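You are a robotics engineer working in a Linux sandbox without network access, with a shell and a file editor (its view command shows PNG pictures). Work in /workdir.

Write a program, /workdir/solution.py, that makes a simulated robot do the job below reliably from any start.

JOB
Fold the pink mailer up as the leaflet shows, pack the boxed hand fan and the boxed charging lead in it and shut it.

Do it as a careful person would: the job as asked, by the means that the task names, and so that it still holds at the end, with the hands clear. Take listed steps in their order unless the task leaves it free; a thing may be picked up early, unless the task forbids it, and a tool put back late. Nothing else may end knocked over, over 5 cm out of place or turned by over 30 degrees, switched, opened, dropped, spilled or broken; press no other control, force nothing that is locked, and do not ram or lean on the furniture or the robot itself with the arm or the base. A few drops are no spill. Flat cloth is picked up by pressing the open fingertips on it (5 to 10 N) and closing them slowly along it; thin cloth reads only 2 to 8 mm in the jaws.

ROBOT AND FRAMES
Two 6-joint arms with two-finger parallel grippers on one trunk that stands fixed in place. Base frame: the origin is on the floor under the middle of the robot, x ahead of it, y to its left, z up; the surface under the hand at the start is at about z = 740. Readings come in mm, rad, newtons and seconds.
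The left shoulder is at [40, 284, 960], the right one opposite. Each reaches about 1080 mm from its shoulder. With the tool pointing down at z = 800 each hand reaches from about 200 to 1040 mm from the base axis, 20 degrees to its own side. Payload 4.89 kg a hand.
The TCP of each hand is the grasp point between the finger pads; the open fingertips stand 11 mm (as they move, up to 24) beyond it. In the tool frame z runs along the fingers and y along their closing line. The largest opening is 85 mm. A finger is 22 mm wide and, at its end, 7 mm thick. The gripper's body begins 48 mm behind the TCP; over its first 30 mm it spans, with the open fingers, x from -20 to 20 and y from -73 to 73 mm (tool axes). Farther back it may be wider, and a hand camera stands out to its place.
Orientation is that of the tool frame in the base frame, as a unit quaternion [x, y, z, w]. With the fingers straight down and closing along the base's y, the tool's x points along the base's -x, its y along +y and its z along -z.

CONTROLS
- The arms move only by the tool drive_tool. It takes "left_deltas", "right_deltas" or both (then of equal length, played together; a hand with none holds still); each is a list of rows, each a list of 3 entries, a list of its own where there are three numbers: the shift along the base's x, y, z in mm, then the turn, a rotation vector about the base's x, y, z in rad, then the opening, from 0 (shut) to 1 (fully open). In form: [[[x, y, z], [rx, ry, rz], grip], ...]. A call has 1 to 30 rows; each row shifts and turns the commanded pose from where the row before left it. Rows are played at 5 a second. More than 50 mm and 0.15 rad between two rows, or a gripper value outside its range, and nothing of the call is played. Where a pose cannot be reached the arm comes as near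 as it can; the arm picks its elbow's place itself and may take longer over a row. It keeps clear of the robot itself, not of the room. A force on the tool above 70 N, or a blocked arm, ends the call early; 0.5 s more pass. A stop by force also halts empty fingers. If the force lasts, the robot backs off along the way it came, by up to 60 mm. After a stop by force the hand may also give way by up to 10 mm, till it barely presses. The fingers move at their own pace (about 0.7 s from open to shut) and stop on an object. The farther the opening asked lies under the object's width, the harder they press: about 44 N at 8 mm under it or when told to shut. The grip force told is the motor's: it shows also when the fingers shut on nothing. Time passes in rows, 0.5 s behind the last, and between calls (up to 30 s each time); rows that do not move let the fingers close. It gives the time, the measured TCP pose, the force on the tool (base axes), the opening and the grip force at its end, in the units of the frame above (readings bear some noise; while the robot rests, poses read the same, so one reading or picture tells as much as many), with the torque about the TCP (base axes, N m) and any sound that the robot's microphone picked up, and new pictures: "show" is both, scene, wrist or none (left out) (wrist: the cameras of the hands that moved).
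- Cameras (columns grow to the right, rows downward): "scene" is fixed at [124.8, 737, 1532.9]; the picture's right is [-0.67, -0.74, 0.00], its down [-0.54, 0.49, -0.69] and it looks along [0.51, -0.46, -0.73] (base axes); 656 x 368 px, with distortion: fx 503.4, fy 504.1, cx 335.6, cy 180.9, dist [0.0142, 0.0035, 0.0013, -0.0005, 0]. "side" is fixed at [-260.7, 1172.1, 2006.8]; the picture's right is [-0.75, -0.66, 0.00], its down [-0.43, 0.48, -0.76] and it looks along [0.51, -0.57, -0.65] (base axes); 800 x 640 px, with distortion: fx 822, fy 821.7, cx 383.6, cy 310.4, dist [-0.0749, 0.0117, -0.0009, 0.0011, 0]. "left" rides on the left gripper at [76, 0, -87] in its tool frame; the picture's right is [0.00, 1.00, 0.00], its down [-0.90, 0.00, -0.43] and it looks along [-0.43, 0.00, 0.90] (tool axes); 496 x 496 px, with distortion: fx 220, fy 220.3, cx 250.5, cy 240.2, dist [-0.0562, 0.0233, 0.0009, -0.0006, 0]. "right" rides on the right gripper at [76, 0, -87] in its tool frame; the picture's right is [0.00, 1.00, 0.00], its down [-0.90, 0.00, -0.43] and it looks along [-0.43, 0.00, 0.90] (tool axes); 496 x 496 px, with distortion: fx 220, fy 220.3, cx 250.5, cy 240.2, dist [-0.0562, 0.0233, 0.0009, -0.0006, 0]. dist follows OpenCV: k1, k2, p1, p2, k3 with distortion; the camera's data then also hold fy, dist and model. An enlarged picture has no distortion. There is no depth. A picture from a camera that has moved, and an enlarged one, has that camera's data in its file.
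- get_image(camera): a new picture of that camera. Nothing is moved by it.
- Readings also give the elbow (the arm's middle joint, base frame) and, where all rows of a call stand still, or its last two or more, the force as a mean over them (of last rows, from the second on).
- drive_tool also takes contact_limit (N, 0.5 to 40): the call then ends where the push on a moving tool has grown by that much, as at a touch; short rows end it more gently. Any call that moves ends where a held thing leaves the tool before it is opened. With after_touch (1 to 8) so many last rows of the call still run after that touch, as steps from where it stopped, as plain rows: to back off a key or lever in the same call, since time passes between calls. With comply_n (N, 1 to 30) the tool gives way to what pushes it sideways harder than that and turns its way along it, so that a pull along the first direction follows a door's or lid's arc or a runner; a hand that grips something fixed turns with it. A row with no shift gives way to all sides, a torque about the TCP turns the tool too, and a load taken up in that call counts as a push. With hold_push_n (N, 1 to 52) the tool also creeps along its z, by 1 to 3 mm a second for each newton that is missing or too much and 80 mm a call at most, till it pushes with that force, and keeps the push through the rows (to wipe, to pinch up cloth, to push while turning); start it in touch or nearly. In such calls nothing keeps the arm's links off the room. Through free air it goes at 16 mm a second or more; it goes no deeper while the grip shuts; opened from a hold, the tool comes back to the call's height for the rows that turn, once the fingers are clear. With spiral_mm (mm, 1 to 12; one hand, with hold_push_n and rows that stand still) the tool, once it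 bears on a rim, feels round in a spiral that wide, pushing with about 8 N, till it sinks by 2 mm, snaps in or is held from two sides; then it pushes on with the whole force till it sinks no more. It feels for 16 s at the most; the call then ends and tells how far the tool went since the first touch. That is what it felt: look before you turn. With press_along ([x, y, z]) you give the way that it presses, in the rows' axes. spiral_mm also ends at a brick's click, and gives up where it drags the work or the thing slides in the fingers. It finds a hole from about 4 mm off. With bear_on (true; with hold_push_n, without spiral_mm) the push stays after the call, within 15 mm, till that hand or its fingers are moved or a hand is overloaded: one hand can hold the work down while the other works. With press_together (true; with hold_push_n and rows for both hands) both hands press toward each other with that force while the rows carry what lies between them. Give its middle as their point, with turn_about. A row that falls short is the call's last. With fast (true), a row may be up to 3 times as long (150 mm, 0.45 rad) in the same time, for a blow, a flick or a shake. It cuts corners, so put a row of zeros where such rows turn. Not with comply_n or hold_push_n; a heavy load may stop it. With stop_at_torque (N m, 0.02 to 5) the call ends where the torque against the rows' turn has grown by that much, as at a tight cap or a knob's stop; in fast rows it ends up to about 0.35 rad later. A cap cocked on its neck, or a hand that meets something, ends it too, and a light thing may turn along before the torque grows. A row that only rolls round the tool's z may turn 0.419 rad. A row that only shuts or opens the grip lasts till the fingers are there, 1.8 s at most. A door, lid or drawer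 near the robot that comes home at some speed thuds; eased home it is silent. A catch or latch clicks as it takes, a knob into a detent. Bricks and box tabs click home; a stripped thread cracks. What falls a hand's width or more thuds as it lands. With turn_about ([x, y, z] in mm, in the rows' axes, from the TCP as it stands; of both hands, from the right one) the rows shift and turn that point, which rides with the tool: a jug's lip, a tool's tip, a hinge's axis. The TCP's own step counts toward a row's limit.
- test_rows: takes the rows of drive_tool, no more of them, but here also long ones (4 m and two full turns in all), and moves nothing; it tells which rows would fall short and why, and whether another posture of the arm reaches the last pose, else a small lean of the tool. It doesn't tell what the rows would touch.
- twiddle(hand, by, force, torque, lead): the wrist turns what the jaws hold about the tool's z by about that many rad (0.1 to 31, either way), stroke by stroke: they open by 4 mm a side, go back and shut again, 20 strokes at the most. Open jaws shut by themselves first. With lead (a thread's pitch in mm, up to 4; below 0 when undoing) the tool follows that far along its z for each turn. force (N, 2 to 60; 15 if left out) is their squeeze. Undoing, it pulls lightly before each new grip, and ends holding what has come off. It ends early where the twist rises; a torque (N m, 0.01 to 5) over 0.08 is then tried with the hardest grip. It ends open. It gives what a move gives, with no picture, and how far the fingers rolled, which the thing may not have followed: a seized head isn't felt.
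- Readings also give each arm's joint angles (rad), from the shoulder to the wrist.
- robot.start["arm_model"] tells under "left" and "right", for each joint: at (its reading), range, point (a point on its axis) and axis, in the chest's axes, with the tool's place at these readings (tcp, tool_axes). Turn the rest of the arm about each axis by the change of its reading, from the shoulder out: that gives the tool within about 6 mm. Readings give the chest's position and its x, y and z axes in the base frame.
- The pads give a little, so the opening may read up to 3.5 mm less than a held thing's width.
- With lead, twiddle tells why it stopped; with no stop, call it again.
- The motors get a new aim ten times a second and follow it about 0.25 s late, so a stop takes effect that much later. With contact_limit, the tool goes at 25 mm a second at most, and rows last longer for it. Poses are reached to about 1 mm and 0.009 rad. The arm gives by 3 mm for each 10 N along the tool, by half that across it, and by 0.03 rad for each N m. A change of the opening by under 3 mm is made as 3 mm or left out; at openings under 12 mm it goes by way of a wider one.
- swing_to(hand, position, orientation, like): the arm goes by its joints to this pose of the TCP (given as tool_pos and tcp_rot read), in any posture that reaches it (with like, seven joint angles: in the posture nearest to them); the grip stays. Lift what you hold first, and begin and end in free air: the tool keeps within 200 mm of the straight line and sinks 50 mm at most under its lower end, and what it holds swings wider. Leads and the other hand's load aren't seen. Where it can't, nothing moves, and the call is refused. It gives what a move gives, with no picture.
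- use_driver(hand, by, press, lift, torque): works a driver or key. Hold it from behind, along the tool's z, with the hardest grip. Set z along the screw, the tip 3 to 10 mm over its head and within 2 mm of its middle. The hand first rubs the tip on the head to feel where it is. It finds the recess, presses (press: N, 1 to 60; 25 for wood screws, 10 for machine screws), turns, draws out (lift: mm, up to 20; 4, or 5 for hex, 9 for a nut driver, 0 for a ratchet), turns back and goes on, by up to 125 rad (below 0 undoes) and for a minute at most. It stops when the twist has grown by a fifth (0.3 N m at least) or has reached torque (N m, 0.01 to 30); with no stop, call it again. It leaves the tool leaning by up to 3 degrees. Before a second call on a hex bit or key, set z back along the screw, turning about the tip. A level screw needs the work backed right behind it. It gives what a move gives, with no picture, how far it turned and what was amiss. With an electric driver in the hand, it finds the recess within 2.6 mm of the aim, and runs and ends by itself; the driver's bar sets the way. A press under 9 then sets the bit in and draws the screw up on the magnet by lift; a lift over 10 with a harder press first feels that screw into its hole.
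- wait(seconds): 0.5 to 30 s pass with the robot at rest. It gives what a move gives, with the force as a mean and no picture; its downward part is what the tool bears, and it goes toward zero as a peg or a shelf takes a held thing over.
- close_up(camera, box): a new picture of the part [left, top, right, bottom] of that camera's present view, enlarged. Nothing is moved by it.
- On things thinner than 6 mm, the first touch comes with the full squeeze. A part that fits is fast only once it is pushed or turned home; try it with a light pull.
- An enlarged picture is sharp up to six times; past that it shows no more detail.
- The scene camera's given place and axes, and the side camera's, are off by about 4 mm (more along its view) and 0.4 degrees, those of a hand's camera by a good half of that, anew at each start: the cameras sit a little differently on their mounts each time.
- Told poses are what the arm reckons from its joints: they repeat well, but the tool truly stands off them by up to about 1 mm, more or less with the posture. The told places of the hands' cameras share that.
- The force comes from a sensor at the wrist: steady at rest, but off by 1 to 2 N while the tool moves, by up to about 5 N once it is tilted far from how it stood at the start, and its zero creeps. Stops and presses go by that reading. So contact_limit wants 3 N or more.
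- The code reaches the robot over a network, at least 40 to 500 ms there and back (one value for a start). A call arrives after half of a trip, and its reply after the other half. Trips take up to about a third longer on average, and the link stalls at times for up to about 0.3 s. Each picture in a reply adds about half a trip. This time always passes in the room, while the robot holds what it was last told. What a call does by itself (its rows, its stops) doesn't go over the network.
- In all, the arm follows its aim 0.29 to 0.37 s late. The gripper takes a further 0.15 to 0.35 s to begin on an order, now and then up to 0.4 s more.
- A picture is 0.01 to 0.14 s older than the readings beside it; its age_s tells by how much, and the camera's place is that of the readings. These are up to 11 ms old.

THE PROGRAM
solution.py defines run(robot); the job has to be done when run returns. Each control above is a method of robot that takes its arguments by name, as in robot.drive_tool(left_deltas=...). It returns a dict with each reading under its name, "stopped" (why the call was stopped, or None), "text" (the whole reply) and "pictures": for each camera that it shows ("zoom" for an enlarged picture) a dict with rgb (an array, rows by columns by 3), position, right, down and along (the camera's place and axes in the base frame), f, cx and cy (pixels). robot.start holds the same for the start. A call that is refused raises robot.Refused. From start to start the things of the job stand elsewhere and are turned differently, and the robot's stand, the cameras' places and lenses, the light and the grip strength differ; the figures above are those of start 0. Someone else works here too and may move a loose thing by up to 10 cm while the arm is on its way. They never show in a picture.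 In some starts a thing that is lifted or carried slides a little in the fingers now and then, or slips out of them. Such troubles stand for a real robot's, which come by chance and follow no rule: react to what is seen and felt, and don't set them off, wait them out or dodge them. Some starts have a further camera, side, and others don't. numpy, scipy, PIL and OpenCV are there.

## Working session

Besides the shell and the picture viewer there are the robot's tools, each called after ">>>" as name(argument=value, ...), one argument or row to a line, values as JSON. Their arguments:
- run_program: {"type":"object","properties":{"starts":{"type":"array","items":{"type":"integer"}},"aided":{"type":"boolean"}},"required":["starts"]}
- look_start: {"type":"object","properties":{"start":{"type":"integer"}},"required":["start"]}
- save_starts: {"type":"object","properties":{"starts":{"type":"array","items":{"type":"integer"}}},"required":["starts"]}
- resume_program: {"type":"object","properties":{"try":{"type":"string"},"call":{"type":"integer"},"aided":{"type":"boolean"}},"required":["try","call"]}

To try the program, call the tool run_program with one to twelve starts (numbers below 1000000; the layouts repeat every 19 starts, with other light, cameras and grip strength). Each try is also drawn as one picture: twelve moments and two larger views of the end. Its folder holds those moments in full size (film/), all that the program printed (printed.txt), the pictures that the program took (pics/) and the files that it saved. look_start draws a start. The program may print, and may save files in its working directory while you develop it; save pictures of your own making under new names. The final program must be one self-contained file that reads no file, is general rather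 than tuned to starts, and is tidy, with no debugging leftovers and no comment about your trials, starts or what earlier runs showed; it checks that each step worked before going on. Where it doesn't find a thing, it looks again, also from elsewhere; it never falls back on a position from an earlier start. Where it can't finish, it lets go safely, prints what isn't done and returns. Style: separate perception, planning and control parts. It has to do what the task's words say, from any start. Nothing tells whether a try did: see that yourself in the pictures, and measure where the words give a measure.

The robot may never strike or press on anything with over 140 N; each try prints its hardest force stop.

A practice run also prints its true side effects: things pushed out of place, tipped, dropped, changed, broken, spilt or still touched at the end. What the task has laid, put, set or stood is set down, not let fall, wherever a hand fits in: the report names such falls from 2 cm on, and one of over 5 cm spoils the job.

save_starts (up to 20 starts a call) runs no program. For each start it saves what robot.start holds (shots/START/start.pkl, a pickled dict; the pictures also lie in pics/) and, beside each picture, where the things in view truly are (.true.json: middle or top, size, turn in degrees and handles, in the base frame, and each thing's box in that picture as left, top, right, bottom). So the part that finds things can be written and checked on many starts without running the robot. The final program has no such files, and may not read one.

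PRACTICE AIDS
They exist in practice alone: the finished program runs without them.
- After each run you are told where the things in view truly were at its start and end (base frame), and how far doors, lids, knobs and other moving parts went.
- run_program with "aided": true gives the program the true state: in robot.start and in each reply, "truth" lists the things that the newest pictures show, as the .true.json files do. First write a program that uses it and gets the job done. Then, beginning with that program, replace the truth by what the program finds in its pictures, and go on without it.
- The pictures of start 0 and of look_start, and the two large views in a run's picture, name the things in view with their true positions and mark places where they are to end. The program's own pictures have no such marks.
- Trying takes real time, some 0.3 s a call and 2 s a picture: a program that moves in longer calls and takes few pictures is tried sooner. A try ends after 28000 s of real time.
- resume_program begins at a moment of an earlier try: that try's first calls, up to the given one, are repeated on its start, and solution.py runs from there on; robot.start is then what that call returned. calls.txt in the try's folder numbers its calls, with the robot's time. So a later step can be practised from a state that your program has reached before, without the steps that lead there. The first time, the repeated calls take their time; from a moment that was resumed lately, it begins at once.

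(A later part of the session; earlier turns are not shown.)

```bash
cd /workdir/dev; cat f/p1.py
```

```text
# ================================================================================================
# Perception
# ================================================================================================

MOUNT_SPREAD = np.array([2.0, 2.0, 3.0, 0.3, 0.3, 0.3])


def white_balance(picture):
    """Gains that make the gripper's palm grey. Take them high up, where the card doesn't light it."""
    rows, columns = picture["rgb"].shape[:2]
    palm = picture["rgb"][-rows // 10:, 2 * columns // 5:3 * columns // 5].mean((0, 1))
    return (palm[1] / palm).clip(0.85, 1.18)


class View:
    """One hand-camera picture, sorted by colour, with the geometry to project into it.

    `mount` is the camera's shift and turn off its nominal place, shared by all its views.
    """

    def __init__(self, picture, mount, gains):
        self.focal = np.array([picture["f"], picture.get("fy", picture["f"])])
        self.centre = np.array([picture["cx"], picture["cy"]]) - 0.5
        self.nominal = Frame(picture["position"],
                             np.column_stack([picture[axis] for axis in ("right", "down", "along")]))
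        self.mount = mount
        matrix = np.array([[self.focal[0], 0, self.centre[0]], [0, self.focal[1], self.centre[1]], [0, 0, 1]])
        self.rgb = cv2.undistort(np.float32(picture["rgb"]), matrix, np.float64(picture.get("dist", [0] * 5)))
        smooth = cv2.GaussianBlur(self.rgb, (0, 0), 0.7)
        self.glare = smooth[..., 1] > 247
        r, g, b = cv2.split(np.where(self.glare[..., None], 255, smooth * gains))
        warm, cold = (r - g) / (r + g + 20), (b - g) / (b + g + 20)
        self.blue = (cold > 0.07) & (warm < -0.04) & (b > 60)
        self.green = (warm < -0.075) & (cold < 0.05)
        self.orange = (warm > 0.13) & (cold < -0.06)
        self.pink = (cold > -0.04) & np.select([smooth[..., 0] > 246, r > 55, r > 35],
                                               [r - g > 8, warm > 0.06, warm > 0.18], False)
        black = (g < 75) & ~(self.green | self.pink | self.orange | self.blue)
        self.dark = cv2.morphologyEx(np.uint8(black), cv2.MORPH_OPEN, np.ones((5, 5))) > 0
        self.pale = (r > 110) & ~(self.blue | self.orange | self.green)
        self.mark = {MAILER: self.pink, LEAD: self.blue, FAN: self.orange}
        self.colour = {MAILER: self.pink}

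    def on_table(self):
        """The pixels within the outline of the green mat, which leaves out the pale wall and floor."""
        mask = np.zeros(self.green.shape, np.uint8)
        mat = cv2.findNonZero(cv2.morphologyEx(np.uint8(self.green), cv2.MORPH_OPEN, np.ones((21, 21))))
        if mat is not None:
            cv2.fillConvexPoly(mask, cv2.convexHull(mat), 1)
        return mask > 0

    def tell_cartons(self, mailer):
        """Marks each carton's pixels: its own colour, and the pale print and glare that join it."""
        on_mailer = cv2.dilate(silhouette(MAILER, mailer, self), np.ones((15, 15))) > 0
        pale = self.pale & np.where(on_mailer, ~self.pink, self.on_table())
        for carton in (LEAD, FAN):
            mask = np.uint8(self.mark[carton] | pale)
            labels = cv2.connectedComponents(cv2.morphologyEx(mask, cv2.MORPH_CLOSE, np.ones((5, 5))))[1]
            marked = cv2.erode(np.uint8(self.mark[carton]), np.ones((3, 3))) > 0
            self.colour[carton] = ndimage.binary_fill_holes(np.isin(labels, labels[marked]))
        return self

    def camera(self):
        axes = Rotation.from_rotvec(np.radians(self.mount[3:])).as_matrix()
        return self.nominal @ Frame(self.mount[:3], axes)

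    def project(self, points):
        """Pixels of points in the base frame; NaN for points that aren't in front of the lens."""
        local = self.camera().local(points)
        depth = np.where(local[..., 2:] > 20, local[..., 2:], np.nan)
        return local[..., :2] / depth * self.focal + self.centre

    def grain(self, points):
        """The unit of a fit's errors at the points, in pixels: one pixel, or a millimetre if that is more."""
        return (self.focal[0] / self.camera().local(points)[..., 2].clip(20)).clip(1)

    @staticmethod
    def read(image, pixels):
        """The image's values at the pixels, zero outside it."""
        u, v = np.moveaxis(np.nan_to_num(pixels, nan=-1).round().astype(int), -1, 0)
        within = (u >= 0) & (v >= 0) & (u < image.shape[1]) & (v < image.shape[0])
        return image[v * within, u * within] * within

    def evidence(self, shape):
        """For each pixel, how much it speaks for the shape covering it. Hands and glare tell nothing."""
        return np.select([self.mark[shape], self.colour[shape], self.green, self.dark | self.glare],
                         [1.0, 0.5, -1.0, 0.0], -0.4)


def outline(shape, frames, eye, beyond):
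    """Each panel's points on the shape's silhouette as seen from the eye, and points just beyond them."""
    pairs = []
    for panel, frame in zip(shape.panels, frames):
        face = np.sign(frame.local(eye)[2]) * shape.thickness / 2
        pairs.append(np.stack([at_height(panel.edge, face),
                               at_height(panel.edge + beyond * panel.edge_normals, face)], 1))
    outer = np.vstack([frame.point(pair[:, 1]) for frame, pair in zip(frames, pairs)])
    free = np.ones(len(outer), bool)
    for panel, frame in zip(shape.panels, frames):
        start = frame.local(eye)
        rays = frame.local(outer) - start
        reach = -start[2] / (rays[:, 2:] + 1e-9)
        free &= ~((reach[:, 0] > 0) & (panel.outside((start + reach * rays)[:, :2]) < 1.5))
    masks = np.split(free, np.cumsum([len(pair) for pair in pairs])[:-1])
    return [pair[mask] for pair, mask in zip(pairs, masks)]


def placed(frames, points):
    return np.concatenate([frame.point(part) for frame, part in zip(frames, points)])


def search(shape, state, views, shift, swing, steps):
    """The best place on a grid round the state's: its colour within the silhouette and not beyond."""
    offsets = np.arange(-shift, shift + 1, steps[0])
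    shifts = at_height(np.stack(np.meshgrid(offsets, offsets), -1).reshape(-1, 2), 0)
    yaws = state["yaw"] + np.arange(-swing, swing + 0.1, steps[1])
    scores = np.zeros((len(yaws), len(shifts)))
    for view in views:
        evidence = view.evidence(shape)
        for row, yaw in zip(scores, yaws):
            frames = shape.frames({**state, "yaw": yaw})
            within = placed(frames, [at_height(panel.area, 0) for panel in shape.panels])
            beyond = placed(frames, outline(shape, frames, view.camera().origin, 4 + steps[0] / 2))[::3, 1]
            for points, sign in ((within, 1), (beyond, -1)):
                row += sign * view.read(evidence, view.project(points + shifts[:, None])).mean(1)
    i, j = np.unravel_index(scores.argmax(), scores.shape)
    return {**state, "x": state["x"] + shifts[j, 0], "y": state["y"] + shifts[j, 1], "yaw": yaws[i]}


def find_edges(shape, view, pixels, normals, reach):
    """How far along each normal the shape's colour ends, in its lengths; NaN where no such edge is seen."""
    steps = np.arange(-reach - 4, reach + 5)
    lines = np.nan_to_num(pixels[:, None] + steps[:, None] * normals[:, None], nan=-9)
    inside = view.read(view.colour[shape], lines)
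    outside = view.read(~view.colour[shape] & ~view.dark, lines)
    ends = inside[:, :-7] & inside[:, 3:-4] & ~inside[:, 4:-3] & outside[:, 7:]
    distance = np.where(ends, np.abs(steps[3:-4] + 0.5), np.inf)
    first = distance.argmin(1)
    window = lines[np.arange(len(lines))[:, None], first[:, None] + np.arange(8)]
    colours = cv2.remap(view.rgb, np.float32(window), None, cv2.INTER_LINEAR)
    colours -= colours[:, -1:]
    share = (colours * colours[:, :1]).sum(2) / ((colours[:, :1] ** 2).sum(2) + 1)
    return np.where(ends.any(1), steps[first] + share.clip(0, 1).sum(1) - 0.5, np.nan)


Fit = namedtuple("Fit", "state matched share convincing")


def merit(fit):
    return fit.matched * fit.share


def refine(shape, state, spread, views, reaches=(12, 6, 3, 3), calibrate=False):
    """Fits the silhouette to the pictures' edges.

    `spread` names the state's values that may change and how far they are expected to be off. With
    `calibrate`, the cameras' mounts are fitted too.
    """
    names = list(spread)
    mounts = list({id(view.mount): view.mount for view in views}.values()) if calibrate else []
    values = np.concatenate([[state[name] for name in names], *mounts])
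    expected = np.concatenate([values[:len(names)], np.zeros(6 * len(mounts))])
    stiffness = np.concatenate([list(spread.values())] + [MOUNT_SPREAD] * len(mounts)) ** -2.0

    def adopt(trial):
        for mount, part in zip(mounts, trial[len(names):].reshape(-1, 6)):
            mount[:] = part
        return {**state, **dict(zip(names, trial))}

    def project(trial):
        frames = shape.frames(adopt(trial))
        return [view.project(placed(frames, line)) for view, line in zip(views, lines)]

    for reach in reaches:
        frames = shape.frames(adopt(values))
        lines = [outline(shape, frames, view.camera().origin, 4) for view in views]
        lines = [[np.concatenate([pair, pair[:, :1] + np.cross(UP, pair[:, 1:] - pair[:, :1])], 1)
                  for pair in line] for line in lines]
        pixels, normals, errors, seen = [], [], [], 0
        for view, line, points in zip(views, lines, project(values)):
            across = unit((points[:, 2] - points[:, 0])[:, ::-1] * [1, -1])
            across *= np.sign((across * (points[:, 1] - points[:, 0])).sum(1, keepdims=True))
            grain = view.grain(placed(frames, line)[:, :1])
            pixels.append(points[:, 0])
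            normals.append(across / grain)
            across *= grain
            errors.append(find_edges(shape, view, points[:, 0], across, reach))
            seen += (view.read(~view.dark, points[:, 0] + 4 * across)
                     & view.read(~view.dark, points[:, 0] - 4 * across)).sum()
        found = np.isfinite(np.concatenate(errors))
        pixels, normals, errors = (np.concatenate(part)[found] for part in (pixels, normals, errors))
        slopes = np.nan_to_num(np.column_stack([
            ((np.concatenate(project(values + nudge))[found, 0] - pixels) * normals).sum(1) / 0.05
            for nudge in np.eye(len(values)) * 0.05]))
        step = np.zeros(len(values))
        for scale in np.linspace(reach / 2, max(reach / 6, 0.7), 6):
            weights = 1 / (1 + ((errors - slopes @ step) / scale) ** 2) ** 2
            matrix = slopes.T * weights @ slopes + np.diag(stiffness)
            step = np.linalg.solve(matrix, slopes.T * weights @ errors + stiffness * (expected - values))
        values = values + step
    matched = int((np.abs(errors - slopes @ step) < 1.5).sum())
    spreads = dict(zip(names, np.sqrt(np.diag(np.linalg.inv(matrix)))))
    share = matched / max(seen, 1)
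    error = max(spreads["x"], spreads["y"], np.radians(spreads["yaw"]) * shape.radius)
    return Fit(adopt(values), matched, share, matched >= 20 and share > 0.5 and error < 2.5)


def locate(shape, state, views, shift, swing, **spread):
    """The fit of a shape that may be anywhere within the shift and swing of the state's place."""
    step = np.clip(shift / 8, 8, 16)
    state = search(shape, state, views, shift, swing, (step, 6))
    state = search(shape, state, views, step, 6, (step / 4, 1.5))
    return refine(shape, state, {"x": 10, "y": 10, "yaw": 4, **spread}, views, (6, 4, 3))


def find(shape, views, yaw, swing, **spread):
    """The best fit of a shape at any patch of its colour in the views, or None."""
    fits = []
    for view in views:
        _, _, stats, centres = cv2.connectedComponentsWithStats(np.uint8(view.mark[shape]))
        camera = view.camera()
        for index in 1 + np.argsort(-stats[1:, cv2.CC_STAT_AREA])[:5]:
            ray = camera.axes @ [*((centres[index] - view.centre) / view.focal), 1]
            if ray[2] > -0.2:
                continue
            depth = (TABLE_Z + 2 * shape.height - camera.origin[2]) / ray[2]
            if stats[index, cv2.CC_STAT_AREA] * (depth / view.focal[0]) ** 2 < shape.radius ** 2 / 8:
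                continue
            x, y, _ = camera.origin + depth * ray
            guess = {"x": x, "y": y, "z": 0.0, "yaw": yaw, **shape.rest}
            fits.append(locate(shape, guess, [view], shape.radius, swing, **spread))
    return max((fit for fit in fits if fit.convincing), key=merit, default=None)


def locate_tumbled(carton, last, views):
    """The fit of a carton near its last state, where it may lie on any face or lean on something.

    Random poses climb toward the one that covers most of its colour in both of two views. It is
    taken to lie flat unless that fits much worse.
    """
    random = np.random.default_rng(0)
    normals = np.repeat(np.vstack([np.eye(3), -np.eye(3)]), 60, 0)
    points = np.where(normals, normals, random.uniform(-1, 1, normals.shape)) * carton.size / 2
    evidence = [view.evidence(carton) for view in views]

    def score(poses):
        axes = Rotation.from_euler("ZYX", poses[:, 3:], degrees=True).as_matrix().swapaxes(1, 2)
        resting = np.abs(axes[..., 2]) @ carton.size / 2
        poses[:, 2] = poses[:, 2].clip(resting, resting + SIDE_WALL + CARD)
        surface = points @ axes + poses[:, None, :3] + UP * TABLE_Z
        sums = []
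        for view, image in zip(views, evidence):
            rays = view.camera().origin - surface
            sizes = (normals / carton.size @ axes * rays).sum(2).clip(0) / np.linalg.norm(rays, axis=2) ** 3
            sums.append((sizes * view.read(image, view.project(surface))).sum(1))
        return np.mean(sums, 0) + np.min(sums, 0)

    poses = random.uniform(-1, 1, (4000, 6)) * [110, 110, 60, 90, 60, 0] + [last["x"], last["y"], 0, 0, 0, 0]
    poses[::2, 4], poses[::3, 5] = 0, 90
    scores = np.concatenate([score(part) for part in np.split(poses, 10)])
    for count, step in ((80, 12), (40, 6), (20, 3)):
        best = np.argsort(-scores)[:count]
        poses, scores = poses[best], scores[best]
        for _ in range(60):
            trials = poses + random.normal(0, step, poses.shape) * (random.random(poses.shape) < 0.5)
            results = score(trials)
            better = results > scores
            poses[better], scores[better] = trials[better], results[better]
    states = [last] + [{**last, **dict(zip(POSE, pose))} for pose in poses[np.argsort(-scores)[:12]]]
    reaches = (8, 4, 3)
    tumbling, sliding = dict.fromkeys(POSE, 15), {**dict.fromkeys(PLACE, 15), "z": 0.5}
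    free = max((refine(carton, state, tumbling, views, reaches) for state in states), key=merit)
    flat = refine(carton, carton.lying_flat(free.state), sliding, views, reaches)
    return flat if flat.convincing and merit(flat) > 0.6 * merit(free) else free


def silhouette(shape, state, view):
    """The pixels that the shape would cover."""
    mask = np.zeros(view.dark.shape, np.uint8)
    edges = [at_height(panel.edge, 0) for panel in shape.panels]
    pixels = view.project(placed(shape.frames(state), edges))
    for polygon in np.split(pixels, np.cumsum([len(edge) for edge in edges])[:-1]):
        polygon = polygon[np.isfinite(polygon[:, 0])]
        if len(polygon):
            cv2.fillConvexPoly(mask, np.int32(polygon.round()), 1)
    return mask


def scan_folds(shape, state, views, names):
    """Tries each named crease through its range; one that can't be seen keeps its expected fold."""
    evidence = [np.float32(view.evidence(shape)) for view in views]

    def score(trial, name):
        seen = sum(float(np.vdot(image, silhouette(shape, trial, view)))
                   for image, view in zip(evidence, views))
        return seen - 5 * abs(trial[name] - state[name])

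    best = state
    for name in 2 * list(names):
        angles = np.arange(state[name] % 6 - 36, 126, 6)
        best = max(({**best, name: angle} for angle in angles), key=lambda trial: score(trial, name))
    return best


class Room:
    """A map of the table from above: where its front edge is and what else stands on it."""

    CELL = 5.0
    CORNER = np.array([300.0, -600.0])
    SIZE = (180, 320)

    def __init__(self, views, things):
        cells = np.stack(np.meshgrid(*map(np.arange, self.SIZE), indexing="ij"), -1)
        points = np.dstack([self.CORNER + self.CELL * cells, np.full(self.SIZE, TABLE_Z)])
        seen, mat = np.zeros(self.SIZE, bool), np.zeros(self.SIZE, bool)
        for view in views:
            pixels = view.project(points)
            seen |= view.read(cv2.erode(np.uint8(~view.dark), np.ones((7, 7))), pixels) > 0
            mat |= view.read(view.green, pixels)
        seen &= self.distances(self.footprints(things)) > 30
        near = seen & (np.abs(points[..., 1] - things[MAILER]["y"] - 100) < 400)
        on_table = (mat & near).sum(1) > 0.7 * near.sum(1)
        first = np.convolve(on_table, np.ones(12), "valid").argmax()
        self.edge = self.CORNER[0] + self.CELL * first
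        self.blocked = cv2.morphologyEx(np.uint8(seen & ~mat), cv2.MORPH_OPEN, np.ones((3, 3)))
        self.blocked[:first + 4] = 0

    def cells(self, points):
        return ((points[..., :2] - self.CORNER) / self.CELL)[..., ::-1]

    def footprints(self, things):
        mask = np.zeros(self.SIZE, np.uint8)
        for shape, state in things.items():
            for panel, frame in zip(shape.panels, shape.frames(state)):
                corners = self.cells(frame.point(at_height(panel.corners, 0)))
                cv2.fillConvexPoly(mask, np.int32(corners.round()), 1)
        return mask

    def distances(self, mask):
        """For each cell, how far it is outside the mask; negative within it."""
        outside, inside = (cv2.distanceTransform(np.uint8(m), cv2.DIST_L2, 5) for m in (mask == 0, mask > 0))
        return self.CELL * (outside - inside)

    def clearance(self, things):
        """A function that tells how far points are from the obstacles and the given things."""
        distances = self.distances(self.blocked | self.footprints(things))
        return lambda points: View.read(distances, self.cells(points))
```

```bash
cd /workdir/dev; cat f/p2.py
```

```text
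# ================================================================================================
# Planning
# ================================================================================================

Target = namedtuple("Target", "position axes grip")

JAW = 85.0                                  # the largest opening
SHOULDER = {LEFT: np.array([60.0, 420.0, 960.0]), RIGHT: np.array([60.0, -420.0, 960.0])}
ARM, ARM_OFFSET, WRIST, HAND = 816.0, 134.0, 100.0, 242.0
FRONTWARD = np.array([0.0, -1.0, 0.0])
TABLE = Frame([0, 0, TABLE_Z])
SQUARE_YAW = -90.0                          # the mailer's front wall faces the robot
LID_LIFT_X = 30.0                           # where the lid is lifted from the table
LID_ROOM = (250.0, 200.0)                   # a hand beyond this X or this Y is clear of the open lid


def tip_length(grip):
    """How far the fingertips stand beyond the TCP; the fingers swing forward as they close."""
    return np.sqrt(57.5 ** 2 - (37 - JAW / 2 * (1 - grip)) ** 2) - 33


def pointing(back, camera):
    """The tool's axes with its wrist toward `back` and its camera toward `camera`."""
    z = -unit(back)
    x = unit(np.asarray(camera) - z * np.dot(camera, z))
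    return np.column_stack([x, np.cross(z, x), z])


def jaws_along_y(side, tilt=0.0):
    return pointing([side * sin(tilt), 0, cos(tilt)], [side, 0, 0])


def jaws_along_x(side, tilt=0.0):
    return pointing([side * sin(tilt), 0, cos(tilt)], FRONTWARD)


def tips_at(frame, point, axes, grip, finger=None, behind=0.0):
    """The target that puts the middle between the fingertips at a point, all given in a frame.

    With `finger`, it puts there the tip of the finger that lies that way, `behind` its gripping face.
    """
    sideways = 0 if finger is None else (JAW / 2 * grip + behind) * np.sign(axes[:, 1] @ finger)
    axes = frame.axes @ axes
    return Target(frame.point(point) - axes @ [0, sideways, tip_length(grip)], axes, grip)


def shifted(target, shift):
    return target._replace(position=target.position + shift)


def reach_margin(side, target):
    """How much farther the arm could stretch than the target needs."""
    wrist = target.position - HAND * target.axes[:, 2] - SHOULDER[side]
    heading = np.arctan2(wrist[1], wrist[0]) - side * np.arcsin(min(1, ARM_OFFSET / np.hypot(*wrist[:2])))
    ahead = np.array([np.cos(heading), np.sin(heading), 0])
    forearm_end = wrist - WRIST * unit(np.cross(target.axes[:, 2], np.cross(UP, ahead)))
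    return ARM - np.hypot(forearm_end @ ahead, forearm_end[2])


def within_reach(side, target):
    """The target, leant toward the shoulder about the fingertips as far as is needed to reach it."""
    tips = target.position + tip_length(target.grip) * target.axes[:, 2]
    for lean in range(0, 40, 2):
        rotation = turn(np.cross(tips - SHOULDER[side], UP), lean)
        leant = Target(tips + rotation @ (target.position - tips), rotation @ target.axes, target.grip)
        if reach_margin(side, leant) > 10:
            break
    return leant


def overview(side, offset):
    """A place high over that side of the table, for looking at all of it."""
    point = np.array([680, 90 - side * 210, 370]) + [*offset, 0]
    return within_reach(side, tips_at(TABLE, point, pointing(UP, [-1, 0, 0]), 1))


def over_blank(box, side):
    """A place over that side of the flat mailer, for a close look at its outline."""
    return within_reach(side, tips_at(box, [side * 140, 40, 170], jaws_along_y(side), 1))


def perch(box, side, along_x=False):
    """A place beside and over the mailer, clear of all its parts, for looking at it."""
    if along_x:
        return within_reach(side, tips_at(box, [side * 215, 20, 190], jaws_along_x(side), 1))
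    return within_reach(side, tips_at(box, [side * 140, -35, 190], jaws_along_y(side), 1))


def low_perch(box, side):
    """A place beside the shut mailer from which a lid that stands proud is seen against the table."""
    return within_reach(side, tips_at(box, [side * 180, 30, 115], jaws_along_y(side, 30), 1))


def holding_axes(box, spot):
    """How the right hand leans to hold down a spot on the blank, out of the left one's way."""
    choices = [turn(UP, min(SQUARE_YAW - box.yaw, 0) * part) @ jaws_along_y(RIGHT, tilt)
               for part, tilt in ((0, 25), (0.5, 28), (1, 32), (1, 38))]
    reached = (axes for axes in choices if reach_margin(RIGHT, tips_at(box, [*spot, 70], axes, 1)) > 10)
    return next(reached, choices[-1])


def zone(x0, x1, y0, y1):
    """Points that fill a rectangle of the mailer's frame."""
    spans = [np.linspace(a, b, int(abs(b - a) / 20) + 2) for a, b in ((x0, x1), (y0, y1))]
    return at_height(np.stack(np.meshgrid(*spans), -1).reshape(-1, 2), 0)


# What a stage of the work asks of the mailer's place: the best place for the arms, the zones that
# should be free (with a weight each) and the fingertip places that an upright hand has to reach.
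Site = namedtuple("Site", "best zones reaches")
FOLDING_SITE = Site(
    best=(605, 190),
    zones=[(zone(-290, 290, -15, 15), 2.0), (zone(-60, 60, 340, 365), 2.0),
           (zone(-310, -140, -70, 160), 1.0), (zone(140, 315, -135, 135), 0.5)],
    reaches=[(LEFT, (LID_LIFT_X, 318, 70)), (RIGHT, (100, 0, 110))])
PACKING_SITE = Site(
    best=(645, 90),
    zones=[(zone(-200, 0, -60, 90), 1.0), (zone(0, 185, -60, 20), 0.5), (zone(0, 235, 20, 130), 0.5)],
    reaches=[(RIGHT, (-40, 0, 140))])


def low_outline(state):
    """The points of the mailer's edges that are near the table, in its own frame."""
    points = placed(MAILER.frames(state), [at_height(panel.edge[::2], 0) for panel in MAILER.panels])
    points = Frame.of(state).local(points)
    return points[points[:, 2] < 40]


def choose_place(site, state, edge, clearance):
    """The place, square to the robot, that suits a stage of the work best."""
    zones = [(low_outline(state), 3.0), *site.zones]

    def cost(place):
        box = Frame.of(place)
        crowding = [weight * max(0, 10 - clearance(box.point(points)).min()) for points, weight in zones]
        stretch = [4 * max(0, 12 - reach_margin(side, tips_at(box, point, jaws_along_y(side), 1)))
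                   for side, point in site.reaches]
        return np.square(crowding + stretch).sum() + 0.3 * np.hypot(*(box.origin[:2] - site.best))

    return min(({"x": x, "y": y, "yaw": SQUARE_YAW}
                for x in np.arange(max(edge + 52, site.best[0] - 40), max(edge + 70, site.best[0] + 31), 5.0)
                for y in np.arange(site.best[1] - 90, site.best[1] + 171, 5.0)), key=cost)


def plan_slide(state, goal, clearance):
    """Places to slide the mailer through on its way to the goal, by the way that has most room."""
    points = low_outline(state)
    start, end = (np.array([place[name] for name in PLACE], float) for place in (state, goal))

    def room_by(via):
        way = np.vstack([np.linspace(start, via, 8)[1:], np.linspace(via, end, 8)])
        return sum(min(12, clearance(Frame.of(dict(zip(PLACE, place))).point(points)).min()) for place in way)

    shares = [(0.5, 0.5, 0.5), (0, 1, 0.5), (1, 0, 0.5), (0.5, 0.5, 1), (0.5, 0.5, 0), (0, 0, 1), (1, 1, 0)]
    via = max((start + (end - start) * share for share in shares), key=room_by)
    return [dict(zip(PLACE, via)), goal]


def astride_wall(box, side, height, grip):
    """A finger on each face of a side wall."""
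    return tips_at(box, [side * (HALF_X - RIM / 2), -4, height], jaws_along_x(side), grip)


def outside_wall(box, side, height, grip, tilt=0.0, away=0.0):
    """One fingertip on the outer face of a side wall, and the other finger over the floor."""
    point = [side * (HALF_X + 2.2 + away), -4, height]
    return tips_at(box, point, jaws_along_x(side, tilt), grip, [side, 0, 0])


def lid_frame(box, back, lid):
    """A frame on the lid's crease that has the mailer's axes when the lid stands upright."""
    crease = [0, HALF_Y + WALL * cos(back), CARD / 2 + WALL * sin(back)]
    return box @ Frame(crease, turn([1, 0, 0], back + lid - 90))


def wing_target(box, side, lid, wing, grip, away=0.0):
    """Fingers on both faces of a wing, from its top edge, leaning toward its free end."""
    frame = lid_frame(box, 89, lid) @ Frame([side * WING_X, 0, 0], turn(UP, -side * wing))
    point = [side * (50 + away * sin(25)), 0, 86 + away * cos(25)]
    return tips_at(frame, point, jaws_along_y(side, 25), grip)


def tuck_target(box, lid, tuck, grip, away=0.0):
    """The right hand's fingers on both faces of the tuck flap, from its free edge."""
    frame = lid_frame(box, 89, lid) @ Frame([0, 0, LID], turn([1, 0, 0], tuck))
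    return tips_at(frame, [40 + away * sin(30), 0, 38 + away * cos(30)], jaws_along_y(RIGHT, 30), grip)


def cap_target(box, lid, tuck, away=0.0):
    """The right hand astride the tuck flap's crease, one fingertip on the lid and one on the flap."""
    half, leg = (180 - tuck) / 2, 45
    frame = lid_frame(box, 89, lid) @ Frame([25, 0, LID], turn([1, 0, 0], -half))
    grip = 2 * (leg * sin(half) + CARD / 2 * cos(half)) / JAW
    return tips_at(frame, [0, 0, away - leg * cos(half) + CARD / 2 * sin(half)], jaws_along_y(RIGHT), grip)


def press_target(box, lid, tilt):
    """One fingertip of the right hand on the lid, and the other one out in front of the tuck flap."""
    point = box.local(lid_frame(box, 89, lid).point([25, CARD / 2, 86]))
    return tips_at(box, point, pointing([0, -sin(tilt), cos(tilt)], [1, 0, 0]), 1, -FRONTWARD)


def round_the_lid(box, start, end):
    """Targets that take the right hand from one place to another without meeting the open lid."""
    places = box.local([start.position, end.position])
    if places[:, 1].max() < 5 or places[:, 1].min() > LID_ROOM[1] or places[:, 0].min() > LID_ROOM[0] - 5:
        return [end]
    wide = [shifted(target, box.axes[:, 0] * max(0, LID_ROOM[0] + 30 - place[0]))
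            for target, place in zip((start, end), places)]
    return [within_reach(RIGHT, target) for target in wide] + [end]


def upright_over(target, height):
    """The right hand upright, that far above a target and at least clear of the mailer's walls."""
    position = target.position + UP * height
    position[2] = np.clip(position[2], TABLE_Z + 130, TABLE_Z + 190)
    return within_reach(RIGHT, Target(position, pointing(UP, np.cross(target.axes[:, 1], -UP)), target.grip))


def spare_seat(box, carton, edge, clearance):
    """A free place on the table for a carton, to the right of the mailer."""
    x, y, _ = carton.size / 2
    points = zone(-x, x, -y - 30, y + 30)

    def room(seat):
        return min(30, clearance(seat.point(points)).min(), seat.origin[0] - edge - y)

    return max((box @ Frame([*place, 0]) for place in product((280, 330, 380), (0, 60, -60, 120))), key=room)


def viewpoints(box, middle):
    """Two targets for the right hand from which its camera sees a carton, in the open mailer or not."""
    x, y, _ = box.local(middle)
    y -= np.clip(y - LID_ROOM[1] - 30, 0, 60)
    if x < LID_ROOM[0] and y < LID_ROOM[1] + 20:
        x, y = (x - 30, -15) if x < HALF_X else (x, min(y, -15)) if y < 60 else (LID_ROOM[0], y)
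    return [within_reach(RIGHT, tips_at(box, [x, y, 170], axes, 1))
            for axes in (jaws_along_x(RIGHT), jaws_along_y(RIGHT))]


def extent(box, carton, state):
    """The least and greatest X, Y and Z of a carton in the mailer's frame."""
    corners = box.local(carton.corners(state))
    return corners.min(0), corners.max(0)


def is_stowed(box, carton, state):
    """Whether a carton lies in the mailer, clear of where the lid, its wings and its tuck flap go."""
    low, high = extent(box, carton, state)
    return max(-low[0], high[0]) < WING_X - 3 and -58 < low[1] and high[1] < HALF_Y + 4 and high[2] < WALL - 8


def hand_points(grip):
    """Points on the outside of the fingers, their knuckles and the camera, in the tool's frame."""
    gap = JAW / 2 * grip
    bends = np.array([(gap, 0), (gap + 7, 0), (gap + 13, 6), (gap + 13, 40), (gap + 30, 47),
                      (61 + 7 * grip, 87 + 12 * grip)])
    profile = np.vstack([np.linspace(a, b, int(np.linalg.norm(b - a) / 3) + 2)
                         for a, b in zip(bends, bends[1:])])
    fingers = [(x, s * y, tip_length(grip) - back) for x in (-12, 12) for s in SIDES for y, back in profile]
    return np.array(fingers + [(x, 0, -83) for x in range(-54, 97, 4)])


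# A way to take a carton. `seat` is the frame under the carton once the fingers have squared it up,
# `tool` the tool's frame in that one, `opening` the grip to come with and `lean` the tool's tilt
# along the carton.
Grasp = namedtuple("Grasp", "seat tool width opening lean")


def holding(grasp, seat, grip=0):
    """The target that puts a held carton on a seat."""
    frame = seat @ grasp.tool
    return Target(frame.origin, frame.axes, grip)


def plan_grasp(carton, state, height, obstacles):
    """The plainest grasp of a carton's sides that is clear of the obstacles and in reach, or None.

    The fingertips go down to that height above its underside.
    """
    pose = Frame.of(state)
    across = 1 + np.abs(pose.axes[2, 1:]).argmin()
    y, z = pose.axes[:, across], pose.axes[:, 3 - across]
    y, z = y * np.sign(y @ [cos(20), -sin(20), 0]), z * np.sign(z @ [0, -0.2, 1])
    seat = Frame(pose.origin - z * carton.size[3 - across] / 2, np.column_stack([np.cross(y, z), y, z]))
    width = carton.size[across]
    frames = {shape: shape.frames(where) for shape, where in obstacles.items()}
    choices = product(range(-60, 61, 15), range(-24, 25, 6), (0, -20, 20), (0, 4), (0, 0.5, 0.8))
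    for lean, tilt, along, higher, narrower in sorted(choices, key=lambda c: np.abs(c) @ [1, 1.2, 0.7, 1, 5]):
        tips = np.array([along, 0, height + higher])
        squared = seat @ Frame(tips, turn([1, 0, 0], tilt)) @ Frame(-tips)
        tool = Frame(*tips_at(Frame(), tips, jaws_along_y(RIGHT, lean), width / JAW)[:2])
        grasp = Grasp(squared, tool, width, 1 - narrower * (1 - width / JAW), lean)
        target = holding(grasp, squared)
        points = (squared @ tool).point(hand_points(grasp.opening))
        if (target.axes[2, 2] < -cos(48) and points[:, 2].min() > TABLE_Z and reach_margin(RIGHT, target) > 8
                and all(shape.distance(frames[shape], points) > 1.5 for shape in frames)):
            return grasp
    return None
```

```bash
cd /workdir/dev; sed -n 1,440p f/p3.py
```

```text
# ================================================================================================
# Control
# ================================================================================================

ATTEMPTS = 3
BUMP = 10.0             # newtons: a hand has met something on its way
MOVED = 12.0            # a mailer that is this far from its last place has been moved
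CARRY_HEIGHT = 100.0
LOOKOUTS = ((0, 0), (-120, 0), (90, 60), (0, -130))


class Failure(Exception):
    """A step that could not be done."""


class Arms:
    """Drives the hands through targets, and keeps the last readings and the commanded poses."""

    def __init__(self, robot):
        self.robot, self.reply, self.clicks = robot, robot.start, 0
        self.aim = {side: self.measured(side, min(1.0, self.gap(side) / JAW)) for side in SIDES}

    def reading(self, side, name):
        return np.array(self.reply[f"{NAME[side]}_{name}"], float)

    def measured(self, side, grip):
        axes = Rotation.from_quat(self.reading(side, "tcp_rot")).as_matrix()
        return Target(self.reading(side, "tool_pos"), axes, grip)

    def off_aim(self, side, target):
        return np.linalg.norm(target.position - self.aim[side].position)

    def force(self, side):
        return self.reading(side, "wrist_force")

    def gap(self, side):
        return max(0.0, float(self.reading(side, "finger_gap")))

    def note(self, reply):
        self.reply = reply
        self.clicks += str(reply.get("heard")).count("click")

    def wait(self, seconds):
        self.note(self.robot.wait(seconds=seconds))

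    def settle(self, side):
        """Takes a free hand's measured pose for the commanded one, which bearing down leaves unknown."""
        self.wait(0.5)
        self.aim[side] = self.measured(side, self.aim[side].grip)

    def rows(self, paths, step, swing):
        """Targets for each row, so that the hands pass their own targets together."""
        rows, last = [], self.aim
        for index in range(max(map(len, paths.values()))):
            goals = {side: path[min(index, len(path) - 1)] for side, path in paths.items()}
            moves = {side: self.between(last[side], goal) for side, goal in goals.items()}
            count = max(int(max(np.linalg.norm(shift) / step, np.linalg.norm(twist) / swing)) + 1
                        for shift, twist in moves.values())
            for part in np.arange(1, count + 1) / count:
                rows.append({side: Target(last[side].position + part * shift,
                                          Rotation.from_rotvec(part * twist).as_matrix() @ last[side].axes,
                                          goals[side].grip) for side, (shift, twist) in moves.items()})
            last = goals
        return rows

    def remainder(self, rows, stopped_in):
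        """The paths still to go after a stop; the hands may have been a few rows behind."""
        def distance(index):
            return sum(self.off_aim(side, goal) for side, goal in rows[index].items())

        nearest = min(range(len(rows))[:stopped_in][:-5:-1], key=distance)
        return {side: [row[side] for row in rows[nearest:]] for side in rows[0]}

    @staticmethod
    def between(start, end):
        return end.position - start.position, Rotation.from_matrix(end.axes @ start.axes.T).as_rotvec()

    def send(self, rows, options):
        deltas = {f"{NAME[side]}_deltas": [] for side in rows[0]}
        for row in rows:
            for side, target in row.items():
                shift, twist = self.between(self.aim[side], target)
                deltas[f"{NAME[side]}_deltas"].append([shift.tolist(), twist.tolist(), float(target.grip)])
                self.aim[side] = target
        self.note(self.robot.drive_tool(**deltas, **options))
        for side in rows[0]:
            measured = self.measured(side, self.aim[side].grip)
            if self.reply["stopped"] or "hold_push_n" in options:
                self.aim[side] = measured
            elif "out of reach" in self.reply["text"] and self.off_aim(side, measured) > 8:
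                raise Failure(f"the {NAME[side]} hand can't reach its target")
        return self.reply["stopped"] or ""

    def play(self, paths, step=40.0, swing=0.12, carrying=False, **options):
        """Drives the hands along their paths. Returns False if a touch or a lost load ended them early."""
        rows, slips = self.rows(paths, step, swing), 0
        while rows:
            stop = self.send(rows[:30], options)
            if not stop:
                rows = rows[30:]
            elif "held thing" in stop and not carrying and slips < 5:
                # A panel that was only being pushed has come off a finger.
                slips += 1
                rows = self.rows(self.remainder(rows, int(re.search(r"row (\d+)", stop)[1])), step, swing)
            elif "held thing" in stop and carrying or "contact_limit" in options and "its limit" not in stop:
                return False
            else:
                raise Failure(stop)
        return True

    def go(self, side, *targets, **options):
        return self.play({side: targets}, **options)

    def rise(self, side, height):
        self.go(side, shifted(self.aim[side], UP * height), step=20)

    def grip(self, grip, *sides, rows=5):
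        self.play({side: [self.aim[side]._replace(grip=grip)] * rows for side in sides})

    def bear_down(self, side):
        self.go(side, *[self.aim[side]] * 5, hold_push_n=35, bear_on=True, press_along=[0, 0, -1])


class Cell:
    """The robot with what it knows of its table: the mailer's state, the goods and the free room."""

    def __init__(self, robot):
        self.robot, self.arms = robot, Arms(robot)
        self.mounts, self.gains = {}, {}
        self.mailer, self.goods, self.room = None, {}, None
        self.busy = set()   # the hands that are holding something

    @property
    def box(self):
        return Frame.of(self.mailer)

    def view(self, side):
        picture = self.robot.get_image(camera=NAME[side])["pictures"][NAME[side]]
        return View(picture, self.mounts[side], self.gains.setdefault(side, white_balance(picture)))

    def views(self, *sides):
        self.arms.wait(0.5)
        return [self.view(side) for side in sides or SIDES]

    def expect(self, folds):
        self.mailer = {**self.mailer, **folds}

    def look(self, *checked, sides=SIDES):
        """Updates the mailer's place, and the named folds. Returns how far its place had changed."""
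        loose = {name: 3.0 for name in MAILER.rest
                 if self.mailer[name] and name.endswith(("front", "back", "lid", "tuck", "ear"))}
        loose.update(dict.fromkeys(checked, 6.0))
        for _ in range(ATTEMPTS):
            views = self.views(*sides)
            state = scan_folds(MAILER, self.mailer, views, checked)
            fit = refine(MAILER, state, {"x": 4, "y": 4, "yaw": 2, **loose}, views)
            if not fit.convincing:
                state = scan_folds(MAILER, locate(MAILER, self.mailer, views, 128, 36).state, views, checked)
                fit = refine(MAILER, state, {"x": 4, "y": 4, "yaw": 2, **loose}, views)
            if fit.convincing:
                before = self.box
                self.expect({name: fit.state[name] for name in PLACE + checked})
                corners = zone(-HALF_X, HALF_X, -HALF_Y, HALF_Y)
                return np.linalg.norm(self.box.point(corners) - before.point(corners), axis=1).max()
            for side in set(sides) - self.busy:
                self.arms.go(side, within_reach(side, shifted(self.arms.aim[side], UP * 50)))
        raise Failure("the mailer can't be made out in the pictures")

    def approach(self, side, hover, *checked):
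        """Takes a hand to `hover(box)`, and after the mailer if that has been moved meanwhile."""
        for _ in range(ATTEMPTS):
            self.arms.go(side, within_reach(side, hover(self.box)))
            if self.look(*checked) < MOVED:
                return
        raise Failure("the mailer doesn't stay in place")


def survey(cell):
    """Finds the blank and the goods, maps the table and calibrates the hand cameras on the blank."""
    for offset in LOOKOUTS + LOOKOUTS[:1]:
        cell.mounts = {side: np.zeros(6) for side in SIDES}
        cell.arms.play({side: [overview(side, offset)] for side in SIDES})
        high = cell.views()
        # A free height takes up a camera's offset along its view, which isn't known yet.
        first = find(MAILER, high, SQUARE_YAW, 72, z=4)
        if first is None:
            continue
        far = {**first.state, "z": 0.0}
        cell.arms.play({side: [over_blank(Frame.of({**far, "yaw": SQUARE_YAW}), side)] for side in SIDES})
        low = cell.views()
        near = locate(MAILER, far, low, 24, 6).state
        fit = refine(MAILER, near, {"x": 20, "y": 20, "yaw": 5}, high + low, calibrate=True)
        if not fit.convincing or fit.share < 0.75 or np.hypot(*(near[k] - far[k] for k in "xy")) > 18:
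            continue
        cell.mailer = fit.state
        fits = {carton: find(carton, [high[1].tell_cartons(cell.mailer)], 0, 90) for carton in (FAN, LEAD)}
        cell.goods = {carton: fit.state for carton, fit in fits.items() if fit}
        cell.room = Room(high, {MAILER: cell.mailer, **cell.goods})
        return
    raise Failure("the flat mailer was not found")


def hold_down(cell, side, spot, axes):
    """Presses the open fingertips on a spot of the blank, and leaves them pressing."""
    arms, was_loose = cell.arms, not cell.busy
    for _ in range(ATTEMPTS):
        cell.approach(side, lambda box: tips_at(box, [*spot, 70], axes, 1))
        low = tips_at(cell.box, [*spot, 5 + 11 * abs(axes[2, 0])], axes, 1)
        if arms.go(side, low, contact_limit=BUMP):
            arms.bear_down(side)
            cell.busy.add(side)
            if arms.force(side)[2] > 20 and not (was_loose and cell.look() > MOVED):
                return
        let_go(cell, side)
    raise Failure(f"the {NAME[side]} hand doesn't bear on the blank")


def hold_side_flap(cell, side):
    hold_down(cell, side, (side * 215, 0), jaws_along_y(side, 20))


def let_go(cell, side):
    """Takes a hand that presses or pinches straight up off the mailer."""
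    if cell.arms.aim[side].grip < 0.4:
        cell.arms.grip(0.4, side)
    cell.arms.rise(side, TABLE_Z + 115 - cell.arms.aim[side].position[2])
    cell.arms.settle(side)
    cell.busy.discard(side)


def pinch(cell, thickness, *sides):
    """Shuts the fingers. Returns whether each hand now holds card of about that thickness."""
    cell.arms.grip(0, *sides, rows=6)
    return all(abs(cell.arms.gap(side) - thickness) < 2 for side in sides)


def slide(cell, site, spot, axes, thickness):
    """Slides the mailer to where the next stage has room, the left hand pinching a wall at the spot."""
    clearance = cell.room.clearance(cell.goods)
    goal = choose_place(site, cell.mailer, cell.room.edge, clearance)
    for _ in range(ATTEMPTS + 1):
        if all(abs(cell.mailer[name] - goal[name]) < limit for name, limit in zip(PLACE, (6, 8, 3))):
            return
        cell.approach(LEFT, lambda box: tips_at(box, [*spot, 110], axes, 0.6))
        astride = tips_at(cell.box, [*spot, 48], axes, 0)._replace(grip=0.6)
        if cell.arms.go(LEFT, astride, contact_limit=BUMP) and pinch(cell, thickness, LEFT):
            places = [cell.mailer, *plan_slide(cell.mailer, goal, clearance)]
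            way = [tips_at(Frame.of(place), [*spot, 50], axes, 0) for place in places]
            cell.arms.go(LEFT, *way, shifted(way[-1], -2 * UP), step=15, swing=0.06, carrying=True)
            box = Frame(*cell.arms.aim[LEFT][:2]) @ Frame(*way[0][:2]).inverse() @ cell.box
            cell.expect(dict(zip(PLACE, (*box.origin[:2], box.yaw))))
        let_go(cell, LEFT)
        cell.look()
    raise Failure("the mailer could not be slid to a free place")


# ---- Folding -----------------------------------------------------------------------------------


def pry(cell, side, edge, outward, camera, arc, raised=0.0):
    """Kinks up a free edge of the blank, by a fingertip's friction on it, so that a finger fits under.

    `arc` lists how the edge moves as it rises: (outward, up). The finger feels for the table and
    works `raised` above that touch. It ends low beside the edge.
    """
    arms, outward = cell.arms, np.array(outward, float)
    axes = pointing(outward * sin(3) + UP * cos(3), camera)

    def finger(out, height):
        return tips_at(cell.box, edge + outward * out + UP * height, axes, 1, outward)

    cell.approach(side, lambda box: finger(7, 90))
    arms.go(side, finger(7, 10), finger(7, 4))
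    for _ in range(ATTEMPTS):
        arms.go(side, finger(7, -4), step=0.5, contact_limit=3)
        touch = arms.aim[side].position[2] - finger(7, 0).position[2]
        if touch < 1.8:
            break
    level = touch - 0.7 + raised
    free = arms.force(side)
    arms.go(side, finger(6, level), finger(-2, level), step=2)
    push = (arms.force(side) - free) @ cell.box.axes @ outward
    depth = 2 + np.clip((13 - push) / 3, 0, 4)
    arms.go(side, finger(-depth, level))
    arms.go(side, *[finger(out - depth, level + 0.4 + up) for out, up in arc])
    arms.go(side, finger(8, arc[-1][1] + 4), finger(8, 10), finger(7, 4))


def edge_arc(links, top):
    """How a finger that presses on the end of a chain of panels moves as they bend evenly up to an angle."""
    arc = []
    for angle in np.linspace(0, top, 7)[1:]:
        angles = angle * np.arange(1, len(links) + 1) / len(links)
        arc.append((np.dot(links, cos(angles)) - sum(links) + CARD / 2 * sin(angle) + 3 * (1 - cos(angle)),
                    np.dot(links, sin(angles)) + CARD / 2 * (1 - cos(angle)) - 3 * sin(angle)))
    return arc


def under_wall(end, x, angle, radius, drop=0.0):
    """A point on the outer face of the front (-1) or back (+1) wall, or of what goes on from it."""
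    return [x, end * (HALF_Y + radius * cos(angle) + CARD / 2 * sin(angle)),
            radius * sin(angle) + CARD / 2 * (1 - cos(angle)) - drop]


def fold_front_wall(cell):
    """Lifts the front wall and bends it far over, so that it springs back to upright."""
    arms, spot, edge = cell.arms, (50, 80), [-40, -140.5, 0]

    def finger(angle, radius=58, drop=0.0):
        axes = pointing([0, -sin(3), cos(3)], [-1, 0, 0])
        return tips_at(cell.box, under_wall(-1, -40, angle, radius, drop), axes, 1, FRONTWARD)

    arms.go(LEFT, perch(cell.box, LEFT))
    hold_down(cell, RIGHT, spot, holding_axes(cell.box, spot))
    bend = 155
    for attempt in range(2 * ATTEMPTS):
        if cell.mailer["front"] < 55:
            # Beyond the table's edge it is the other finger that touches, on the card and too low.
            overhangs = cell.box.point(edge)[0] < cell.room.edge - 5
            raised = ((1.3, 0, 1.8) if overhangs else (0, 0, 1.3))[attempt % 3]
            pry(cell, LEFT, edge, FRONTWARD, [-1, 0, 0], edge_arc([74], 45), raised)
            lift = [finger(angle, 72, 12) for angle in (12, 12, 22, 33, 45)] + [finger(60, 73, 14)]
        else:
            start = min(cell.mailer["front"] - 12, 75)
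            lift = [shifted(finger(start, 84), UP * 80), finger(start, 84, 25)]
            bend += 2 * (cell.mailer["front"] > 75)
        arms.go(LEFT, *lift, finger(75, 74, 17), finger(90, 55),
                *[finger(angle) for angle in (105, 120, 130, 137, 145, bend)])
        arms.wait(8)
        arms.go(LEFT, *[finger(angle) for angle in (135, 120, 105, 90, 75)], shifted(finger(75), UP * 50),
                perch(cell.box, LEFT))
        cell.expect({"front": 88, "left front ear": -16, "right front ear": -16})
        cell.look("front")
        if cell.mailer["front"] > 84:
            let_go(cell, RIGHT)
            arms.go(RIGHT, within_reach(RIGHT, tips_at(cell.box, [270, 0, 190], jaws_along_y(RIGHT, 10), 1)))
            return
    raise Failure("the front wall doesn't stand up")


def fold_back_wall(cell):
    """Lifts the back wall by the lid and bends it far over, so that it springs back to upright."""
    arms, x = cell.arms, LID_LIFT_X

    def finger(angle, radius=58, drop=0.0, tilt=40, grip=0):
        axes = pointing([0, sin(tilt), cos(tilt)], [-1, 0, 0])
        return tips_at(cell.box, under_wall(1, x, angle, radius, drop), axes, grip, -FRONTWARD)

    def round_the_wing():
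        return [tips_at(cell.box, [-200, 125, 130], pointing([0, sin(30), cos(30)], [-1, 0, 0]), 0),
                tips_at(cell.box, [-215, 90, 190], jaws_along_y(LEFT), 0),
                tips_at(cell.box, [-205, -35, 190], jaws_along_y(LEFT), 0)]

    hold_side_flap(cell, RIGHT)
    bend = 156
    for _ in range(ATTEMPTS + 1):
        if cell.mailer["back"] < 55:
            arc = [(-0.5, 6), (-3, 20), (-7.5, 38), (-14, 56), (-21.5, 73), (-26, 76)]
            pry(cell, LEFT, [x, 340, 0], -FRONTWARD, [-1, 0, 0], arc)
            arms.go(LEFT, finger(0, 280, -2, 3, 1))
            arms.go(LEFT, finger(0, 271.5, -1, 3, 1), step=3)
            lift = [(4, 269, 5), (9, 268, 7), (15, 267, 7), (22, 267, 7), (30, 267, 7), (38, 268, 8),
                    (46, 269, 10), (55, 270, 13), (65, 271, 16), (75, 271, 20), (85, 271, 20), (95, 271, 20),
                    (105, 250, 0), (115, 240, 0)]
            arms.go(LEFT, *[finger(*point, tilt=3, grip=1) for point in lift],
                    finger(125, 245, tilt=20, grip=1), step=30)
            arms.go(LEFT, *[finger(135, 245, grip=grip) for grip in (1, 0.75, 0.5, 0.25, 0, 0)])
            arms.go(LEFT, finger(131, 160), finger(127, 90), finger(127))
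        else:
            start = min(cell.mailer["back"] - 15, 70)
            arms.go(LEFT, *round_the_wing()[::-1], *[finger(angle) for angle in np.linspace(start, 127, 6)])
            bend += 2 * (cell.mailer["back"] > 75)
        arms.go(LEFT, *[finger(angle) for angle in (135, 140, 145, 151, bend)])
        arms.wait(8)
        arms.go(LEFT, *[finger(angle) for angle in (130, 115, 100, 85, 70)])
        arms.go(LEFT, *round_the_wing(), perch(cell.box, LEFT))
        cell.expect({"back": 90, "lid": 6, "tuck": 12, "left back ear": -16, "right back ear": -16})
        cell.look("back", "lid", "front")
        if cell.mailer["back"] > 84:
            return
    raise Failure("the back wall doesn't stand up")


def fold_ears(cell, side):
    """Pushes both ears of a side round, then sweeps them far in, so that they spring back to square."""
    arms = cell.arms
    ears = [f"{NAME[side]} {end} ear" for end in ("back", "front")]
    sweeping = pointing([side * sin(10), -sin(8), 1], [side, 0, 0])

    def poke(x, y, z=15):
        return tips_at(cell.box, [side * x, y, z], jaws_along_y(side, 42), 0)

    def sweep(x, y=4, z=42, grip=0.86):
        return tips_at(cell.box, [side * x, y, z], sweeping, grip)

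    for _ in range(ATTEMPTS):
        arms.go(side, tips_at(cell.box, [side * 225, -20, 110], jaws_along_y(side, 30), 0))
        for end, ear in zip((1, -1), ears):
            if cell.mailer[ear] < 55:
                arms.go(side, poke(215, end * 110, 55), poke(195, end * 122, 40), poke(150, end * 122))
                arms.go(side, *[poke(x, end * y) for x, y in
                                ((152, 68), (148, 42), (138, 30), (125, 24), (110, 22), (92, 20))], step=16)
                arms.go(side, poke(140, end * 10, 20), poke(195, end * 5, 40))
        arms.go(side, *[sweep(200)] * 4)
        arms.go(side, sweep(58), step=10)
        arms.wait(6)
        arms.grip(0, side)
        arms.go(side, sweep(58, -20, 110, 0), perch(cell.box, side)._replace(grip=0))
        cell.expect(dict.fromkeys(ears, 90))
        cell.look("back", "lid", "front", *ears)
        if all(cell.mailer[ear] > 60 for ear in ears):
            cell.expect(dict.fromkeys(ears, 90))
            return
    raise Failure(f"the {NAME[side]} ears don't stay in")


def square_walls(cell):
    """Pushes the front wall upright, and pulls the back wall upright by a wing while leaning the lid back."""
    arms = cell.arms
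    nudging = pointing([sin(10), -sin(25), 1], [1, 0, 0])

    def nudge(x, y, z):
        return tips_at(cell.box, [x, y, z], nudging, 0)

    def wing(back, lid, grip, away=0.0):
        frame = lid_frame(cell.box, back, lid)
        return tips_at(frame, [130 + away, 0, 74 + away], jaws_along_y(RIGHT, 45), grip)

    for _ in range(ATTEMPTS):
        arms.go(RIGHT, nudge(95, -115, 110), nudge(60, -115, 50))
        arms.go(RIGHT, nudge(60, -75, 50), step=10)
        arms.go(RIGHT, nudge(60, -95, 50), nudge(95, -115, 110))
        back, lid = cell.mailer["back"], cell.mailer["lid"]
        arms.go(RIGHT, tips_at(cell.box, [215, -30, 190], jaws_along_y(RIGHT, 30), 1),
                wing(back, lid, 1, 70), wing(back, lid, 1, 10))
        arms.go(RIGHT, *[wing(85 + (back - 85) * grip, lid, grip) for grip in (0.7, 0.4, 0.2, 0)])
        if pinch(cell, CARD, RIGHT):
            arms.go(RIGHT, wing(89, 0, 0), wing(90, -15, 0), wing(90, -28, 0), step=8)
            arms.wait(5)
```

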